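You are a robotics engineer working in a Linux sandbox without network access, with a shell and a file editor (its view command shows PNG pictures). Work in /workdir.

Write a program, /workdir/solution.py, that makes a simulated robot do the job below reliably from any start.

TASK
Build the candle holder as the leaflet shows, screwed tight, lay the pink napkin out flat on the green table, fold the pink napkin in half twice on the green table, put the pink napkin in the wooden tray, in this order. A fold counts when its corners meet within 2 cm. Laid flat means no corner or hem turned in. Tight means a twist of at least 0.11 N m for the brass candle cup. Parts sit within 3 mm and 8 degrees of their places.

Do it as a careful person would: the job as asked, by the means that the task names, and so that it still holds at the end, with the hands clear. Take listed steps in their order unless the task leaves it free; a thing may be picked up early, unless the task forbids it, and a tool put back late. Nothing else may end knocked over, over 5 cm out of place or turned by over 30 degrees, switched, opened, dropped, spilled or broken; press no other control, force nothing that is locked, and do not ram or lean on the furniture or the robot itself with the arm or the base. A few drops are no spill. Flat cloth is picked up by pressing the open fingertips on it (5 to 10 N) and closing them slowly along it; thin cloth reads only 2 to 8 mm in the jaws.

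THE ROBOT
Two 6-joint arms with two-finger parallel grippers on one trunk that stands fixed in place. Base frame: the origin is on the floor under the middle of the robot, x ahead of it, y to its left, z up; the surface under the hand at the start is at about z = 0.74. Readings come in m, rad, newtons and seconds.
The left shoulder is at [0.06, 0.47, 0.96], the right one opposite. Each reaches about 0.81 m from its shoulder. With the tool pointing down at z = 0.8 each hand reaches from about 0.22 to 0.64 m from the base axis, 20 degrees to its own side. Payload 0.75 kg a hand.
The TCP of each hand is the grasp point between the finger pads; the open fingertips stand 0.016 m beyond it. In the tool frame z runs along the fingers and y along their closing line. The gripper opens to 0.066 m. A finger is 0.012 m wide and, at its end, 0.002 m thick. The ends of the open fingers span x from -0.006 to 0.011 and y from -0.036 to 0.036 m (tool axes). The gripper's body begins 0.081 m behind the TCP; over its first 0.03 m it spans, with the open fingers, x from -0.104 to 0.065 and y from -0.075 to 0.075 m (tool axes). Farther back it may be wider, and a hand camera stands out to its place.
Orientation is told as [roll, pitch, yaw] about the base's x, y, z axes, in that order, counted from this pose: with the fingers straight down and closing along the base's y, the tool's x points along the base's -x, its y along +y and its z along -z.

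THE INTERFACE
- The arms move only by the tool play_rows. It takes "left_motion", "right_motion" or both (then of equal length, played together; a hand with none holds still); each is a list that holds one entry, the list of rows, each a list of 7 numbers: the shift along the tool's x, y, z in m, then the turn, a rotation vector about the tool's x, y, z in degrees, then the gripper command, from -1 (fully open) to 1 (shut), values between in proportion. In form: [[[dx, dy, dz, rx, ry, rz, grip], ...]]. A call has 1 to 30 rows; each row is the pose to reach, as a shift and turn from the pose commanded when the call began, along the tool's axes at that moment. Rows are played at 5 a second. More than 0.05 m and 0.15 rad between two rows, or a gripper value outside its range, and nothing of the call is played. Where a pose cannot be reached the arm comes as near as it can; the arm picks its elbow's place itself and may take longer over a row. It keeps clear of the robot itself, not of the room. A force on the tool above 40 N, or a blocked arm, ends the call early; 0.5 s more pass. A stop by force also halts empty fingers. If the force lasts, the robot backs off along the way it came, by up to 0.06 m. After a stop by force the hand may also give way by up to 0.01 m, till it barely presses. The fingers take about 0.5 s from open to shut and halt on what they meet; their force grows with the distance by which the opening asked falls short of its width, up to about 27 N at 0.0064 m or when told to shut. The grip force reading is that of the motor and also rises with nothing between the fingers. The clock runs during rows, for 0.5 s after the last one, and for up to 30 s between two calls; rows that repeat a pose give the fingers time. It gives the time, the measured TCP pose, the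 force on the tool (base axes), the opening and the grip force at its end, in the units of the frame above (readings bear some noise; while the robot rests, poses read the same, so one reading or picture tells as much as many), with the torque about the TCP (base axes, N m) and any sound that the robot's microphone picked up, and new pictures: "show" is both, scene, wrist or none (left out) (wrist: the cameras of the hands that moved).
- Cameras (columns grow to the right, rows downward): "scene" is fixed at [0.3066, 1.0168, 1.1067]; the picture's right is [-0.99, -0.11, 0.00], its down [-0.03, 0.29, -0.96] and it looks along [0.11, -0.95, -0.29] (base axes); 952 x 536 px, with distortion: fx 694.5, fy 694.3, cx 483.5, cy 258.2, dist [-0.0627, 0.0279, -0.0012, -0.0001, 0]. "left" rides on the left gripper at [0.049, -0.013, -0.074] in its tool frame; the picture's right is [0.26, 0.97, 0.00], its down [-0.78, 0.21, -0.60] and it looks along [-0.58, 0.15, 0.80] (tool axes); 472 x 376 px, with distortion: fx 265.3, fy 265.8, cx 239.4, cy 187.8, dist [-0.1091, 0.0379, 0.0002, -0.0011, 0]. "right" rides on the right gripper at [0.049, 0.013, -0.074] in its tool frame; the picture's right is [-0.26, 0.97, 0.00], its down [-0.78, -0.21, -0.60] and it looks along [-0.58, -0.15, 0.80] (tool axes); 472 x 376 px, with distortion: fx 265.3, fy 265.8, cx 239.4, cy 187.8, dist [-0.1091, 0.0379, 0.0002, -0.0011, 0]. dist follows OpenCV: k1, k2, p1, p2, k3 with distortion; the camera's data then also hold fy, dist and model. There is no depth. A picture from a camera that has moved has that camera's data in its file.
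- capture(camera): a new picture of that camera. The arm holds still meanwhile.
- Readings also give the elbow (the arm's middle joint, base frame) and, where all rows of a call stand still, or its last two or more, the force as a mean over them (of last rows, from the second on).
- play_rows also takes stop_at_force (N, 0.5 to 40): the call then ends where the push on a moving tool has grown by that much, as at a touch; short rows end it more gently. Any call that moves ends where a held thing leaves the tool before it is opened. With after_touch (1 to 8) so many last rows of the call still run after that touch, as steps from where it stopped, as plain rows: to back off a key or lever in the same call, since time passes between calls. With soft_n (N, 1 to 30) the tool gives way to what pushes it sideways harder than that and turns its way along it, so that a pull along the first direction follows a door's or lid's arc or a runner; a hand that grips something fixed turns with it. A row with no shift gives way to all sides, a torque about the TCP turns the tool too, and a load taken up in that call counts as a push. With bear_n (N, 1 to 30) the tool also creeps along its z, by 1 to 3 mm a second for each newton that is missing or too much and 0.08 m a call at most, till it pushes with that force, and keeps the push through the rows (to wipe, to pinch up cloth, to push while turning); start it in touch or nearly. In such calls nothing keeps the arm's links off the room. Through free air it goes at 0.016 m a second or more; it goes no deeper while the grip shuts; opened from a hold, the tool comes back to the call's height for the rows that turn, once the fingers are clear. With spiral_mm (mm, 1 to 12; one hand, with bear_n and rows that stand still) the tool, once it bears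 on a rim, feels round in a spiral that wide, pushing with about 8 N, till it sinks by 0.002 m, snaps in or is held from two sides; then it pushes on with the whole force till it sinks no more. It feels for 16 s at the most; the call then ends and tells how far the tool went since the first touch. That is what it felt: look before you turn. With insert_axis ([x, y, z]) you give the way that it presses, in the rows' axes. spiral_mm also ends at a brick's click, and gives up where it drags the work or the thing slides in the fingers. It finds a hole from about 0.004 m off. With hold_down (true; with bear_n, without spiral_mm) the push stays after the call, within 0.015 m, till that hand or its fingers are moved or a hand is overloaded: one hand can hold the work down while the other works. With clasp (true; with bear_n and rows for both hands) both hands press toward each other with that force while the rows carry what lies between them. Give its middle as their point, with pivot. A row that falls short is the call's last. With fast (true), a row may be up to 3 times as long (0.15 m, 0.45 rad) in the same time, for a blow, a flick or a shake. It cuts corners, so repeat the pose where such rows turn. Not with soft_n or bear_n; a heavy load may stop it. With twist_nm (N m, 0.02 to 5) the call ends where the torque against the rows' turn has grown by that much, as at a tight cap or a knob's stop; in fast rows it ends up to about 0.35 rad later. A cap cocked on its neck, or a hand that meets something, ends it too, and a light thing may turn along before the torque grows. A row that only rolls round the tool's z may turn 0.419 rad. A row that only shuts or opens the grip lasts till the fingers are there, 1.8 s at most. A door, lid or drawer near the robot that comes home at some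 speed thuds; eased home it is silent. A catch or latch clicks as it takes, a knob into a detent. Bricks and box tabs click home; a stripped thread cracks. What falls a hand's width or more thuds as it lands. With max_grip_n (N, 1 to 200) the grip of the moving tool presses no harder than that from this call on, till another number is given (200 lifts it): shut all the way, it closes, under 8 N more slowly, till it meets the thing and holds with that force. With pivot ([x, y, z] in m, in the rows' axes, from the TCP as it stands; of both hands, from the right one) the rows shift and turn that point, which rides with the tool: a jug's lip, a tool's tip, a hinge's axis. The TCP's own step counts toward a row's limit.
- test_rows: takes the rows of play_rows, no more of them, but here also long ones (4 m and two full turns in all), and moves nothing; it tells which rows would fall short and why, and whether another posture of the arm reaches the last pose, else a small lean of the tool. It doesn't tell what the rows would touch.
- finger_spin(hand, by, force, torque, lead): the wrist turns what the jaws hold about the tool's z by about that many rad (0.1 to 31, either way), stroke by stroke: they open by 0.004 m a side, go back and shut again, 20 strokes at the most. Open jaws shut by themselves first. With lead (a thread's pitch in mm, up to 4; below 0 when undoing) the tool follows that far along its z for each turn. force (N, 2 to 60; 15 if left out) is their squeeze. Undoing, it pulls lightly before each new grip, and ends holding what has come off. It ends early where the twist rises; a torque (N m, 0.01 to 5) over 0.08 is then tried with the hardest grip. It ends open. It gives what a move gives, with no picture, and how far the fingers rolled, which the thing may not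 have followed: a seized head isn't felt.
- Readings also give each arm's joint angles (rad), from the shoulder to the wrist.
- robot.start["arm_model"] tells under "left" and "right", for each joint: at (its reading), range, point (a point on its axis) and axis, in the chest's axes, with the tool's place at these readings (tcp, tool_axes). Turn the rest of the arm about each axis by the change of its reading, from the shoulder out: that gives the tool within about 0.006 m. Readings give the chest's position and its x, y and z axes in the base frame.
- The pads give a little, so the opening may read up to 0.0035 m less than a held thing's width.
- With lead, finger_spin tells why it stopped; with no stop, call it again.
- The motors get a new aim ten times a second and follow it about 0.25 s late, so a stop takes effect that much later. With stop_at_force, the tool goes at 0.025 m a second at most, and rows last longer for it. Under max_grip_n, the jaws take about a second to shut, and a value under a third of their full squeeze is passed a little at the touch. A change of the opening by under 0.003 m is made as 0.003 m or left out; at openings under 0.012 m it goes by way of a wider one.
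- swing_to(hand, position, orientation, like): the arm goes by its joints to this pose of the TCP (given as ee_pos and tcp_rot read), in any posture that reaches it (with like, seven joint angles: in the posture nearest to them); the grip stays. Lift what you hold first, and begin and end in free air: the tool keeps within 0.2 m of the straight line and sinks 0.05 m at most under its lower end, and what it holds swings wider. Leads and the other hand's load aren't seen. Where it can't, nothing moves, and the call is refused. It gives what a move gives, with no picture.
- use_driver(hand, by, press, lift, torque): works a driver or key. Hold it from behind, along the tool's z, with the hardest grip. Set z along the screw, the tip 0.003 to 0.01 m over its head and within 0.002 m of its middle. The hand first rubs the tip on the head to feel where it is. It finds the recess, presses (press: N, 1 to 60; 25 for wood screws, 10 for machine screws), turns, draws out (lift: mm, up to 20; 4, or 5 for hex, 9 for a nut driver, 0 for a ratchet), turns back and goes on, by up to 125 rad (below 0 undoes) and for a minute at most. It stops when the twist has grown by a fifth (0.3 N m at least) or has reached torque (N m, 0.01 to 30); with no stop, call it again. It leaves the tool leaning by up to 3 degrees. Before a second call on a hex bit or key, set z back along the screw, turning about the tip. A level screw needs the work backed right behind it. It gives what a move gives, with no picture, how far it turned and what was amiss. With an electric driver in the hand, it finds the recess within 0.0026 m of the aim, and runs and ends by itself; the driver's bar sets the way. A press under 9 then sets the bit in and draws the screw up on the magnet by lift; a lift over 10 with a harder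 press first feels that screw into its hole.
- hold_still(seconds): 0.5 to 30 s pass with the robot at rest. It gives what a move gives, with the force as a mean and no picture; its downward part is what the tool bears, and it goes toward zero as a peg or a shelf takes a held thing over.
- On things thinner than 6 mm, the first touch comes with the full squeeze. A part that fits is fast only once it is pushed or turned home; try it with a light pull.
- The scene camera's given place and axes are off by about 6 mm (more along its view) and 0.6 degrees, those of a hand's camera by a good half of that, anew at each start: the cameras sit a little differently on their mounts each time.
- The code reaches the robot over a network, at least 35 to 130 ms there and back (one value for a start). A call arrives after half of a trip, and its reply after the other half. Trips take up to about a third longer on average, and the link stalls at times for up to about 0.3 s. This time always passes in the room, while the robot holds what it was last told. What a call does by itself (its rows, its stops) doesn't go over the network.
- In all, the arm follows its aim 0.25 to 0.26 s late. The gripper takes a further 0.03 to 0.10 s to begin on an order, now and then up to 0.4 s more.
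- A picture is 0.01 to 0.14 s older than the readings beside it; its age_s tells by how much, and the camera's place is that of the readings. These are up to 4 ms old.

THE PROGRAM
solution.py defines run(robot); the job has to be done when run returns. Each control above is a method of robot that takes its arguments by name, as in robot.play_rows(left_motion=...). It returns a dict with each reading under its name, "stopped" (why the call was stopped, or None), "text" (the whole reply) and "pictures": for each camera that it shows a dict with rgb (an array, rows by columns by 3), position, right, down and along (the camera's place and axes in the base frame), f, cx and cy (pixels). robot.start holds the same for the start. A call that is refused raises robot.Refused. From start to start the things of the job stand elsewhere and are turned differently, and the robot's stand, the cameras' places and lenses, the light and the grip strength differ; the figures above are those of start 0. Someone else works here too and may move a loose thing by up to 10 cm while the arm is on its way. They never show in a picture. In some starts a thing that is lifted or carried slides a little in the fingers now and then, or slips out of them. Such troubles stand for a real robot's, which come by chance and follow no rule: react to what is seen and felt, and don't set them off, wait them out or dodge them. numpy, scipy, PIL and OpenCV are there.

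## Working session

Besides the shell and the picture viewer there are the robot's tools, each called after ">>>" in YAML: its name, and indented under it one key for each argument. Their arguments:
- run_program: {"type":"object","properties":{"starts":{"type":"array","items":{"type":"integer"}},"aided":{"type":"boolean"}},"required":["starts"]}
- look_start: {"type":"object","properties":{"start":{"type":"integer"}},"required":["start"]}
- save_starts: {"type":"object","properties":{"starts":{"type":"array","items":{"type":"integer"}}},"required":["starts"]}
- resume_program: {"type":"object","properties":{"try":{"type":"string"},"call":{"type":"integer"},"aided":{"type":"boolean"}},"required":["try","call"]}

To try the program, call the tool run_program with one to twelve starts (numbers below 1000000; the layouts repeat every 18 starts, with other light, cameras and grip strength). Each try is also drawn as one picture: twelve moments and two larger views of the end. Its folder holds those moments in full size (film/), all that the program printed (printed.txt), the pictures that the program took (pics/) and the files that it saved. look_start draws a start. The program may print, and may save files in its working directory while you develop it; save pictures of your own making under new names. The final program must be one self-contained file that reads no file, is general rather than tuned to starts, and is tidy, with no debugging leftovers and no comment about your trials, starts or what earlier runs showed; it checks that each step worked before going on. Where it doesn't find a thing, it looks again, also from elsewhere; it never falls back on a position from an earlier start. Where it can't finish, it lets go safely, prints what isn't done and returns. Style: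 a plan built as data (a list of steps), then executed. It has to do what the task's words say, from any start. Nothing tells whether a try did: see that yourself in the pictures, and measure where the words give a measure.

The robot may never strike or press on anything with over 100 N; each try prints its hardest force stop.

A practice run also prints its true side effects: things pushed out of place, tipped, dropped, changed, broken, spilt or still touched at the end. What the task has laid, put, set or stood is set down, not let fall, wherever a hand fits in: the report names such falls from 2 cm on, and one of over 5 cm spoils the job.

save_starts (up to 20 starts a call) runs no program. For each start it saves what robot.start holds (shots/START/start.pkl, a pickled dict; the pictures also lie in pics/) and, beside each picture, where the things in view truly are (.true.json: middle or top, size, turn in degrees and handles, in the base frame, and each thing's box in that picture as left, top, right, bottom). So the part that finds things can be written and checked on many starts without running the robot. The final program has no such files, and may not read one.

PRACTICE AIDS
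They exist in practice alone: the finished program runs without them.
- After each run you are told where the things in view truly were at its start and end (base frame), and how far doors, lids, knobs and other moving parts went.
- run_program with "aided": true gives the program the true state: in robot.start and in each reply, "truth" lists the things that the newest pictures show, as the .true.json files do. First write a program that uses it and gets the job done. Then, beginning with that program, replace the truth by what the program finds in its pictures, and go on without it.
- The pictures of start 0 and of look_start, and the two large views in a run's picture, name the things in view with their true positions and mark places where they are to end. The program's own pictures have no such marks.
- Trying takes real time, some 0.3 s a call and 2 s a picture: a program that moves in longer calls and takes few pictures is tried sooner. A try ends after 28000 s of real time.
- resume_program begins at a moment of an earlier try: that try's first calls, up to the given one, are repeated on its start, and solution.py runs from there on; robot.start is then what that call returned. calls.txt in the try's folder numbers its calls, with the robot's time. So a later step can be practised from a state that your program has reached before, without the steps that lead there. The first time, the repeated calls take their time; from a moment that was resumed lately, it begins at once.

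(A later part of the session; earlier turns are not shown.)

```bash
cd /workdir; sed -n 1,48p src/10_geometry.py; cat dev/z1.py; sed -n '/^def calibrate/,$p' src/30_calibration.py; grep -n "def park_pose" -A4 src/*.py
```

```text
import dataclasses
import functools
import itertools
import math

import cv2
import numpy as np

TABLE_Z = 0.74          # height of the table top
TIP = 0.016             # the fingertips stand this far beyond the TCP
OPENING = 0.066         # widest gap of the fingers
DOWN = np.diag([-1.0, 1.0, -1.0])
UP = np.array([0.0, 0.0, 1.0])


class Failed(Exception):
    """A step could not be done."""


class Again(Failed):
    """A step went wrong in a way that another try may mend."""


class Undone(Again):
    """What an earlier step did no longer holds."""


# --------------------------------------------------------------------------------------------
# Geometry
# --------------------------------------------------------------------------------------------

def norm(v):
    return float(np.linalg.norm(v))


def unit(v):
    return np.asarray(v, float) / np.maximum(np.linalg.norm(v, axis=-1, keepdims=True), 1e-12)


def dot(a, b):
    return (a * b).sum(-1)


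def turn(vector):
    """Rotation matrix of a rotation vector."""
    return cv2.Rodrigues(np.array(vector, float))[0]


VARIANTS={0:0,2:1,3:2,4:3,6:4,8:5,10:0,11:2,12:1,13:4,15:3,17:5}
def run(robot):
    robot=Recorder(robot); body=Body(robot)
    views,spots,share,unsure=calibrate(body)
    if os.path.exists('.link'): pickle.dump([(a.offsets,a.mount,0,a.table) for a in body.arms],open(f'/workdir/dev/cal/{dev_key(robot)}.pkl','wb'))
    room=Room(views,spots); b=Builder(body,room); f=Folder(body,room,views); del views
    plan=make_plan(b,f)
    if dev_key(robot)=='11' or os.environ.get('CLOTH'): plan=plan[:1]+plan[9:]
    dev_execute(robot,room,b,f,plan,4800)
    body.travel({arm: park_pose(arm) for arm in body.arms})
def calibrate(body):
    """Look round with both hands and find the errors of their readings. Returns the views and spots."""
    views = []
    for stops in SURVEY:
        goals = {arm: [(at((stop[0], stop[1] * arm.side), stop[2]), attitude(stop[3] * arm.side, stop[4]))]
                 for arm, stop in zip(body.arms, stops) if stop}
        body.move(goals, grip=-1, rest=2)
        views += [body.view(arm) for arm in goals]
    body.move({arm: [park_pose(arm)] for arm in body.arms})
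    for arm in body.arms:
        own = [view for view in views if view.arm is arm]
        arm.mount[:3] = fit_mount(own)
        arm.table = table_colour(own)
    spots, share, unsure = adjust(views, find_tracks(views), body.arms)
    return views, spots, share, unsure


src/30_calibration.py:220:def park_pose(arm):
src/30_calibration.py-221-    return at((0.30, 0.42 * arm.side), 0.27), attitude(-0.2 * arm.side)
src/30_calibration.py-222-
src/30_calibration.py-223-
src/30_calibration.py-224-def calibrate(body):
```

```bash
cd /workdir; wc -l src/*.py; cat src/10_geometry.py src/20_robot.py
```

```text
   149 src/10_geometry.py
   399 src/20_robot.py
    80 src/25_planning.py
   240 src/30_calibration.py
    91 src/40_seeing.py
   255 src/50_parts_seeing.py
   455 src/55_holder.py
   216 src/60_napkin_seeing.py
   597 src/65_napkin.py
    58 src/80_plan.py
  2540 total
import dataclasses
import functools
import itertools
import math

import cv2
import numpy as np

TABLE_Z = 0.74          # height of the table top
TIP = 0.016             # the fingertips stand this far beyond the TCP
OPENING = 0.066         # widest gap of the fingers
DOWN = np.diag([-1.0, 1.0, -1.0])
UP = np.array([0.0, 0.0, 1.0])


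class Failed(Exception):
    """A step could not be done."""


class Again(Failed):
    """A step went wrong in a way that another try may mend."""


class Undone(Again):
    """What an earlier step did no longer holds."""


# --------------------------------------------------------------------------------------------
# Geometry
# --------------------------------------------------------------------------------------------

def norm(v):
    return float(np.linalg.norm(v))


def unit(v):
    return np.asarray(v, float) / np.maximum(np.linalg.norm(v, axis=-1, keepdims=True), 1e-12)


def dot(a, b):
    return (a * b).sum(-1)


def turn(vector):
    """Rotation matrix of a rotation vector."""
    return cv2.Rodrigues(np.array(vector, float))[0]


def turn_of(matrix):
    """Rotation vector of a rotation matrix."""
    skew = np.array([matrix[2, 1] - matrix[1, 2], matrix[0, 2] - matrix[2, 0], matrix[1, 0] - matrix[0, 1]]) / 2
    cosine = (np.trace(matrix) - 1) / 2
    if cosine < -0.99:
        return cv2.Rodrigues(np.array(matrix))[0].ravel()
    return unit(skew) * math.atan2(norm(skew), cosine)


def wrap(angle):
    return (angle + math.pi) % (2 * math.pi) - math.pi


def heading(v):
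    return math.atan2(v[1], v[0])


def toward(angle):
    return np.array([math.cos(angle), math.sin(angle)])


def across(v):
    """The plane vector turned a quarter turn to the left."""
    return np.array([-v[1], v[0]])


def at(xy, height=0.0):
    """The point at this height over the table."""
    return np.array([xy[0], xy[1], TABLE_Z + height])


def attitude(yaw, lean=0.0):
    """Tool orientation: fingers down, closing across the heading yaw, their tips leaning out along it."""
    return turn(UP * yaw) @ turn([0, -lean, 0]) @ DOWN


def yaw_of(rot):
    return heading(rot[:2, 1]) - math.pi / 2


def between(a, b, share):
    """The pose a share of the way from pose a to pose b."""
    return a[0] + share * (b[0] - a[0]), turn(share * turn_of(b[1] @ a[1].T)) @ a[1]


def fit_rectangle(points):
    """The smallest rectangle round plane points: its centre, the heading nearest to x of a side, and its sizes."""
    centre, sizes, degrees = cv2.minAreaRect((1000 * points).astype(np.float32))
    quarters = round(degrees / 90)
    return np.array(centre) / 1000, math.radians(degrees - 90 * quarters), np.roll(sizes, quarters) / 1000


class Box:
    """A box, or an array of like boxes: the middle, the axes as columns, and the half sizes along them."""

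    def __init__(self, middle, axes, half):
        self.middle, self.axes, self.half = np.array(middle, float), np.array(axes, float), np.array(half, float)

    def gap(self, other):
        """The widest slab that fits between the two boxes; below zero where they overlap."""
        own, others = np.broadcast_arrays(self.axes, other.axes)
        a, b = np.swapaxes(own, -1, -2), np.swapaxes(others, -1, -2)
        mixed = np.cross(a[..., None, :], b[..., None, :, :]).reshape(*a.shape[:-2], 9, 3)
        normals = np.concatenate([a, b, mixed], -2)
        lengths = np.linalg.norm(normals, axis=-1)
        gaps = (np.abs(normals @ (other.middle - self.middle)[..., None])[..., 0]
                - np.abs(normals @ own) @ self.half - np.abs(normals @ others) @ other.half)
        return np.where(lengths > 1e-3, gaps / np.maximum(lengths, 1e-3), -1).max(-1)


def slab(centre, angle, half, height):
    """A box that stands on the table, with these half sizes along and across a heading."""
    return Box(at(centre, height / 2), turn(UP * angle), (*half, height / 2))


def hand_box(pose):
    """The gripper's body and wrist, with the TCP at this pose or these poses."""
    return Box(pose[0] + pose[1] @ [-0.0195, 0, -0.135], pose[1], [0.0845, 0.075, 0.06])


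STAND = Box((-0.1, 0, 0.81), np.eye(3), (0.28, 0.7, 0.03))     # the slab that carries the arms
TABLE = Box((0.6, 0, TABLE_Z - 0.1), np.eye(3), (1.0, 1.0, 0.1))


def raised(pose, height):
    return pose[0] + UP * height, pose[1]


def tipped(tip, rot):
    """The pose that has the fingertips over tip, with their lower edge at its height."""
    return tip - rot @ [0.003, 0, TIP] + 0.005 * np.abs(rot[..., 2, :1]) * UP, rot


def cheapest(cost, pos, rot, complaint):
    """The pose of least cost."""
    best = np.argmin(cost)
    if not np.isfinite(cost[best]):
        raise Failed(complaint)
    return pos[best], rot[best]


# --------------------------------------------------------------------------------------------
# Arms and cameras
# --------------------------------------------------------------------------------------------

class Arm:
    """One arm: its kinematics, the errors of its readings, and its last state."""

    JOINTS = [0, 1, 3, 4, 5, 6]
    UPPER_ARM = 0.306
    FOREARM = 0.3
    HAND = 0.2          # from the wrist to the TCP
    REACH = 0.588       # from the shoulder to the wrist, a little short of a stretched elbow
    LOWEST = 0.06       # the elbow stays this far over the shoulder, short of that joint's stop
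    SAG = np.array([0, 0.04, 0.023, 0.035, 0.05, 0])                    # rad a joint gives per metre of the hand's lever
    GIVE = np.array([0.007, 0.0038, 0.0029, 0.012, 0.012, 0])           # rad a joint gives per N m
    STICK = np.array([0.0042, 0.0098, 0.0078, 0.001, 0.001, 0.003])     # rad a joint trails its command, for friction

    def __init__(self, name, start):
        model = start["arm_model"][name]
        self.name = name
        self.side = 1 if name == "left" else -1
        self.base = np.array(start["chest position"])
        self.axes = np.array([unit(model["axis"][j]) for j in self.JOINTS])
        self.points = np.array(model["point"])[self.JOINTS]
        self.zero = np.array(model["at"])[self.JOINTS]
        self.limits = np.array(model["range"])[self.JOINTS]
        self.tcp = np.array(model["tcp"])
        left, _, right = np.linalg.svd(np.array(model["tool_axes"]).T)
        self.tool = left @ right
        self.shoulder = self.base + self.points[1]
        self.offsets = np.zeros(6)      # true joint angles less their readings
        self.mount = np.zeros(6)        # the camera's shift on its mount and its turn about the fingertips
        self.table = np.zeros(3)        # the table's colour in the camera
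        self.lead = np.zeros(6)         # how far each joint's command is ahead of it
        self.load = np.zeros(6)         # and how much farther, to press the tool down
        self.aim = np.zeros(6)          # the joint angles that the last row was meant to reach
        self.read(start)
        self.grip = grip_for(self.width)
        self.resync()

    def chain(self, q):
        """Joint axes, points on them, and the tool's position and orientation at these angles."""
        rot, pos, axes, points = np.eye(3), self.base, [], []
        for axis, point, angle in zip(self.axes, self.points, q - self.zero):
            axes.append(rot @ axis)
            points.append(rot @ point + pos)
            rot = rot @ turn(axis * angle)
            pos = points[-1] - rot @ point
        return np.array(axes), np.array(points), rot @ self.tcp + pos, rot @ self.tool

    def solve(self, pos, rot, q):
        """Joint angles near q that put the tool at this pose, or as near to it as they get."""
        for _ in range(40):
            axes, points, now_pos, now_rot = self.chain(q)
            miss = np.r_[pos - now_pos, turn_of(rot @ now_rot.T)]
            if np.abs(miss).max() < 2e-6:
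                break
            jacobian = np.c_[np.cross(axes, now_pos - points), axes].T
            step = np.linalg.solve(jacobian.T @ jacobian + 1e-5 * np.eye(6), jacobian.T @ miss)
            q = q + step * min(1.0, 0.3 / max(np.abs(step).max(), 1e-9))
            q[2] = max(q[2], self.limits[2, 0] + 0.1)
        return q

    def read(self, reply):
        roll, pitch, yaw = reply[self.name + "_tcp_rot"]
        rot = turn([0, 0, yaw]) @ turn([0, pitch, 0]) @ turn([roll, 0, 0]) @ DOWN
        self.reading = (np.array(reply[self.name + "_ee_pos"]), rot)
        self.q = self.solve(*self.reading, np.array(reply[self.name + "_joint angles"])[self.JOINTS])
        self.width = reply[self.name + "_width"]
        self.force = np.array(reply.get(self.name + "_mean force", reply[self.name + "_force"]))
        self.torque = np.array(reply[self.name + "_torque"])

    def sag(self, q):
        axes, points, tcp, tool = self.chain(q)
        return self.SAG * np.cross(axes, tcp - 0.09 * tool[:, 2] - points)[:, 2]

    def resync(self):
        """Reckon the commanded orientation, along whose axes rows are told, from the reading."""
        self.commanded = self.chain(self.q + self.sag(self.q))[3]

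    def slacken(self):
        """Take it that the command lies where the arm has come to rest."""
        self.lead, self.load = np.zeros(6), np.zeros(6)

    @property
    def pose(self):
        """Where the tool truly is."""
        return self.chain(self.q + self.offsets)[2:]

    @property
    def pos(self):
        return self.pose[0]

    @property
    def rot(self):
        return self.pose[1]

    @property
    def tip(self):
        pos, rot = self.pose
        return pos + TIP * rot[:, 2]

    def forearm(self, wrist):
        """The elbow's axis and the forearm's direction, with the wrist at this place or these places."""
        line = wrist - self.shoulder
        far = np.linalg.norm(line, axis=-1, keepdims=True)
        hinge = unit(np.cross(UP, line))
        bend = np.arccos(np.clip((self.FOREARM ** 2 + far ** 2 - self.UPPER_ARM ** 2) / (2 * self.FOREARM * far), -1, 1))
        return hinge, (np.cos(bend) * line + np.sin(bend) * np.cross(hinge, line)) / far

    def wrist(self, pos, rot):
        """The wrist's place, the forearm's roll and the wrist's pitch and roll, for a pose or for poses."""
        closing, pointing = rot[..., 1], rot[..., 2]
        place = pos - self.HAND * pointing
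        hinge, forearm = self.forearm(place)
        axis = np.cross(forearm, pointing)
        angles = [np.arctan2(dot(np.cross(hinge, axis), forearm), dot(hinge, axis)),
                  np.arctan2(np.linalg.norm(axis, axis=-1), dot(forearm, pointing)),
                  np.arctan2(dot(np.cross(axis, closing), pointing), dot(axis, closing))]
        return np.concatenate([place, np.stack(angles, -1)], -1)

    def pose_of(self, wrist):
        """The pose that belongs to a wrist's place and angles."""
        hinge, forearm = self.forearm(wrist[:3])
        axis = turn(forearm * wrist[3]) @ hinge
        pointing = turn(axis * wrist[4]) @ forearm
        closing = turn(pointing * wrist[5]) @ axis
        return wrist[:3] + self.HAND * pointing, np.stack([np.cross(closing, pointing), closing, pointing], 1)

    def glide(self, a, b, share):
        """The pose a share of the way from a to b, with the wrist on a straight line and its joints turning evenly."""
        return self.pose_of((1 - share) * self.wrist(*a) + share * self.wrist(*b))

    def reaches(self, pos, rot):
        """Whether a pose is in reach and clear of the stand, with the wrist not straight and no joint near a stop."""
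        wrist = self.wrist(pos, rot)
        far = np.linalg.norm(wrist[..., :3] - self.shoulder, axis=-1)
        elbow = wrist[..., :3] - self.FOREARM * self.forearm(wrist[..., :3])[1] - self.shoulder
        clear = ((pos[..., 0] > 0.225) | (pos[..., 2] > 0.9)) & (hand_box((pos, rot)).gap(STAND) > 0)
        return (clear & (far > 0.22) & (far < self.REACH) & (elbow[..., 2] > self.LOWEST) & (np.abs(wrist[..., 3]) < 1.45)
                & (wrist[..., 4] > 0.3) & (wrist[..., 4] < 2.0) & (np.abs(wrist[..., 5]) < 2.9))

    def follows(self, *path):
        """Whether every pose along these straight legs is in reach, with no wrist roll past its stop."""
        poses = [between(a, b, share) for a, b in zip(path, path[1:]) for share in np.linspace(0, 1, 7)]
        return (all(self.reaches(*pose) for pose in poses)
                and np.abs(np.diff([self.wrist(*pose)[5] for pose in poses])).max() < 2)

    def bearing(self, xy):
        return heading(np.asarray(xy)[:2] - self.shoulder[:2])

    def leaning(self, tip, yaw, most=0.8):
        """The most upright pose that puts the fingertips at tip with this yaw, or None."""
        for lean in np.arange(0, most + 0.001, 0.025):
            rot = attitude(yaw, lean)
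            if self.reaches(tip - TIP * rot[:, 2], rot):
                return tip - TIP * rot[:, 2], rot
        return None

    def reaching(self, tip, rot, most=1.25):
        """The pose with the fingertips at tip that is tilted least from rot, outward, to be in reach; or None."""
        hinge = np.r_[-across(toward(self.bearing(tip))), 0]
        for tilt in np.arange(0, most + 0.001, 0.025):
            tilted = turn(hinge * tilt) @ rot
            if self.reaches(tip - TIP * tilted[:, 2], tilted):
                return tip - TIP * tilted[:, 2], tilted
        return None

    def rows(self, poses, grips, presses):
        """The rows that lead through these true poses with these downward forces.

        Each joint is led by what its friction holds back and by what it gives under the force. Rows count
        from the last command, which the readings give away only while the tool presses on nothing.
        """
        q, lead, rows = self.aim if self.load.any() else self.q, self.lead, []
        start = self.chain(q + self.sag(q) + lead + self.load)[2:]
        if not self.load.any() and norm(turn_of(self.commanded @ start[1].T)) > 0.06:
            self.resync()
        turned_at = q + self.load
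        for pose, grip, press in zip(poses, grips, presses):
            q = self.solve(*pose, q + self.offsets) - self.offsets
            axes, points, tcp, tool = self.chain(q)
            self.load = -press * self.GIVE * np.cross(axes, tcp + TIP * tool[:, 2] - points)[:, 2]
            moves = np.abs(q + self.load - turned_at) > 0.0012
            lead = np.where(moves, self.STICK * np.sign(q + self.load - turned_at), lead)
            turned_at = np.where(moves, q + self.load, turned_at)
            pos, rot = self.chain(q + self.sag(q) + lead + self.load)[2:]
            shift = self.commanded.T @ (pos - start[0])
            swing = self.commanded.T @ turn_of(rot @ start[1].T)
            rows.append([*shift, *np.degrees(swing), grip])
        self.aim, self.lead = q, lead
        return rows


def halved(rows):
    """The arms' rows, with more put in wherever a step would be too long."""
    table = np.array(list(rows.values()))
    while True:
        steps = np.diff(table[..., :6], axis=1, prepend=0)
        long = ((np.linalg.norm(steps[..., :3], axis=2) > 0.049) | (np.linalg.norm(steps[..., 3:], axis=2) > 8.4)).any(0)
        if not long.any():
            return dict(zip(rows, table))
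        middles = table - np.pad(steps, ((0, 0), (0, 0), (0, 1))) / 2
        table = np.insert(table, np.flatnonzero(long), middles[:, long], axis=1)


def grip_for(width):
    """The gripper command for this gap."""
    return float(np.clip(1 - 2 * width / OPENING, -1, 1))


class View:
    """A picture with its camera. The place of a hand's camera follows that arm's calibration."""

    def __init__(self, picture, arm=None):
        self.rgb = np.ascontiguousarray(picture["rgb"])
        self.size = np.array(self.rgb.shape[1::-1])
        self.matrix = np.array([[picture["f"], 0, picture["cx"]],
                                [0, picture.get("fy", picture["f"]), picture["cy"]], [0, 0, 1.0]])
        self.dist = np.array(picture.get("dist", np.zeros(5)), float)
        left, _, right = np.linalg.svd(np.stack([picture[k] for k in ("right", "down", "along")], 1))
        self.told = (np.array(picture["position"], float), left @ right)
        self.arm = arm
        if arm:
            self.joints = arm.chain(arm.q)
            self.width = arm.width
        self.place()

    def free(self):
        """The pixels that the fingers leave free."""
        return ~finger_mask(self, 4)

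    def tint(self):
        """The log colours, less those of the table."""
        return log_colour(self.rgb) - self.arm.table

    def placed(self, offsets, mount):
        """The camera's pose, given these errors of the joints and of its mount."""
        axes, points, tcp, tool = self.joints
        tip, twist = tcp + TIP * tool[:, 2], turn(tool @ mount[3:])
        pos, rot = tip + twist @ (self.told[0] - tip) + tool @ mount[:3], twist @ self.told[1]
        for j in range(5, -1, -1):
            swing = turn(axes[j] * offsets[j])
            pos, rot = points[j] + swing @ (pos - points[j]), swing @ rot
        return pos, rot

    def place(self):
        arm = self.arm
        self.pos, self.rot = self.placed(arm.offsets, arm.mount) if arm else self.told

    def project(self, points):
        """Pixels of base-frame points; far outside the picture for what the camera cannot see."""
        local = (np.asarray(points, float) - self.pos) @ self.rot
        flat = local[..., :2] / np.maximum(local[..., 2:], 1e-6)
        x, y = flat[..., 0], flat[..., 1]
        r2 = np.minimum(x * x + y * y, 4.0)
        k1, k2, p1, p2, k3 = self.dist
        gain = 1 + r2 * (k1 + r2 * (k2 + r2 * k3))
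        u = x * gain + 2 * p1 * x * y + p2 * (r2 + 2 * x * x)
        v = y * gain + p1 * (r2 + 2 * y * y) + 2 * p2 * x * y
        pixels = np.stack([u, v], -1) * np.diag(self.matrix)[:2] + self.matrix[:2, 2]
        return np.where(r2[..., None] < 4.0, pixels, -1e4)

    def local_rays(self, pixels):
        pixels = np.asarray(pixels, float)
        flat = cv2.undistortPoints(pixels.reshape(-1, 1, 2), self.matrix, self.dist)[:, 0]
        rays = np.c_[flat, np.ones(len(flat))]
        return (rays / np.linalg.norm(rays, axis=1, keepdims=True)).reshape(*pixels.shape[:-1], 3)

    def rays(self, pixels):
        return self.local_rays(pixels) @ self.rot.T

    def ground(self, pixels, height=0.0):
        """Where the rays of these pixels meet the level at this height over the table."""
        rays = self.rays(pixels)
        return self.pos + rays * ((TABLE_Z + height - self.pos[2]) / np.minimum(rays[..., 2:], -1e-3))

    def sample(self, image, points):
        """Values of an image of this view at the pixels of a 2-D array of points."""
        pixels = self.project(points).astype(np.float32)
        return cv2.remap(image, pixels[..., 0], pixels[..., 1], cv2.INTER_LINEAR)


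class Body:
    """The robot's two arms, moved in true base-frame poses."""

    def __init__(self, robot):
        self.robot = robot
        self.left, self.right = self.arms = [Arm(name, robot.start) for name in ("left", "right")]
        self.reply = robot.start

    def take(self, reply):
        self.reply = reply
        for arm in self.arms:
            arm.read(reply)
        return reply

    def view(self, arm=None):
        """A new picture from an arm's camera, or from the scene camera."""
        name = arm.name if arm else "scene"
        return View(self.robot.capture(camera=name)["pictures"][name], arm)

    def play(self, rows, **options):
        """Play rows, given for each arm; tells why the call was stopped, or None."""
        motions = {arm.name + "_motion": [np.array(own, float).tolist()] for arm, own in rows.items()}
        try:
            stopped = self.take(self.robot.play_rows(**motions, **options))["stopped"]
        except self.robot.Refused as refusal:
            for arm in rows:
                arm.slacken()
            raise Again(f"the robot refuses a move: {refusal}")
        for arm, own in rows.items():
            swing = np.radians(own[-1][3:6])
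            arm.grip = own[-1][6]
            arm.commanded = arm.commanded @ turn(swing)
            if stopped:
                arm.slacken()
                if norm(swing) > 0.02:
                    arm.resync()
        return stopped

    def follow(self, poses, grip=None, press=0.0, **options):
        """Move arms together through their poses, one a row. Grip and press are numbers or lists by row, for all or by arm."""
        def by_row(values, arm):
            return np.resize(values[arm] if isinstance(values, dict) else values, total)[part]

        total = len(next(iter(poses.values())))
        size = math.ceil(total / math.ceil(total / 20))
        for first in range(0, total, size):
            part = slice(first, first + size)
            rows = {arm: arm.rows(own[part], by_row(arm.grip if grip is None else grip, arm), by_row(press, arm))
                    for arm, own in poses.items()}
            stopped = self.play(halved(rows), **options)
            if stopped:
                return stopped
            for arm, own in poses.items():
                if not arm.load.any():
                    arm.lead = np.clip(arm.aim + arm.lead - arm.q, -arm.STICK, arm.STICK)
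                goal = own[part][-1]
                if norm(goal[0] - arm.pos) > 0.03 or norm(turn_of(goal[1] @ arm.rot.T)) > 0.2:
                    arm.slacken()
                    stopped = "the arm falls short"
                    say("W SHORT", arm.name, goal[0], arm.pos)
            if stopped:
                return stopped
        return None

    def move(self, paths, speed=0.2, rest=0, **options):
        """Move arms together along straight legs through their lists of poses, equal in number."""
        poses = {arm: [] for arm in paths}
        last = {arm: arm.pose for arm in paths}
        for leg in zip(*paths.values()):
            goal = dict(zip(paths, leg))
            count = max(max(norm(goal[arm][0] - last[arm][0]) * 5 / speed,
                            norm(turn_of(goal[arm][1] @ last[arm][1].T)) / 0.11) for arm in paths)
            count = max(1, math.ceil(count))
            for arm in paths:
                poses[arm] += [between(last[arm], goal[arm], (k + 1) / count) for k in range(count)]
            last = goal
        return self.follow({arm: own + own[-1:] * rest for arm, own in poses.items()}, **options)

    def travel(self, goals, speed=0.25, **options):
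        """Move arms through free air to their poses, however far their wrists have to turn."""
        starts = {arm: arm.pose for arm in goals}
        shares = np.linspace(0, 1, 9)
        paths = {arm: [arm.glide(starts[arm], goals[arm], share) for share in shares] for arm in goals}
        step = max(max(norm(b[0] - a[0]) * 5 / speed, norm(turn_of(b[1] @ a[1].T)) / 0.135)
                   for path in paths.values() for a, b in zip(path, path[1:]))
        count = max(1, math.ceil(8 * step))
        return self.follow({arm: [arm.glide(starts[arm], goals[arm], (k + 1) / count) for k in range(count)]
                            for arm in goals}, **options)

    def go(self, arm, *path, **options):
        return self.move({arm: path}, **options)

    def still(self, arms, grips, **options):
        """Rows that only work the fingers."""
        return self.play({arm: [[0, 0, 0, 0, 0, 0, grip] for grip in grips] for arm in arms}, **options)

    def roll(self, arm, angle, step=0.4, grip=None, **options):
        """Turn only the last joint, by this much a row."""
        count = math.ceil(abs(angle) / step)
        arm.aim = arm.aim - np.r_[np.zeros(5), angle]
        grip = arm.grip if grip is None else grip
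        return self.play({arm: [[0, 0, 0, 0, 0, math.degrees(angle) * (k + 1) / count, grip] for k in range(count)]}, **options)

    def settle(self, goals, within=0.001, tries=4):
        """Bring arms to their poses against the friction of their joints."""
        for _ in range(tries):
            off = {arm: [pose] for arm, pose in goals.items()
                   if norm(pose[0] - arm.pos) > within or norm(turn_of(pose[1] @ arm.rot.T)) > 12 * within}
            if not off:
                return True
            self.move(off, speed=0.1)
        return False
```

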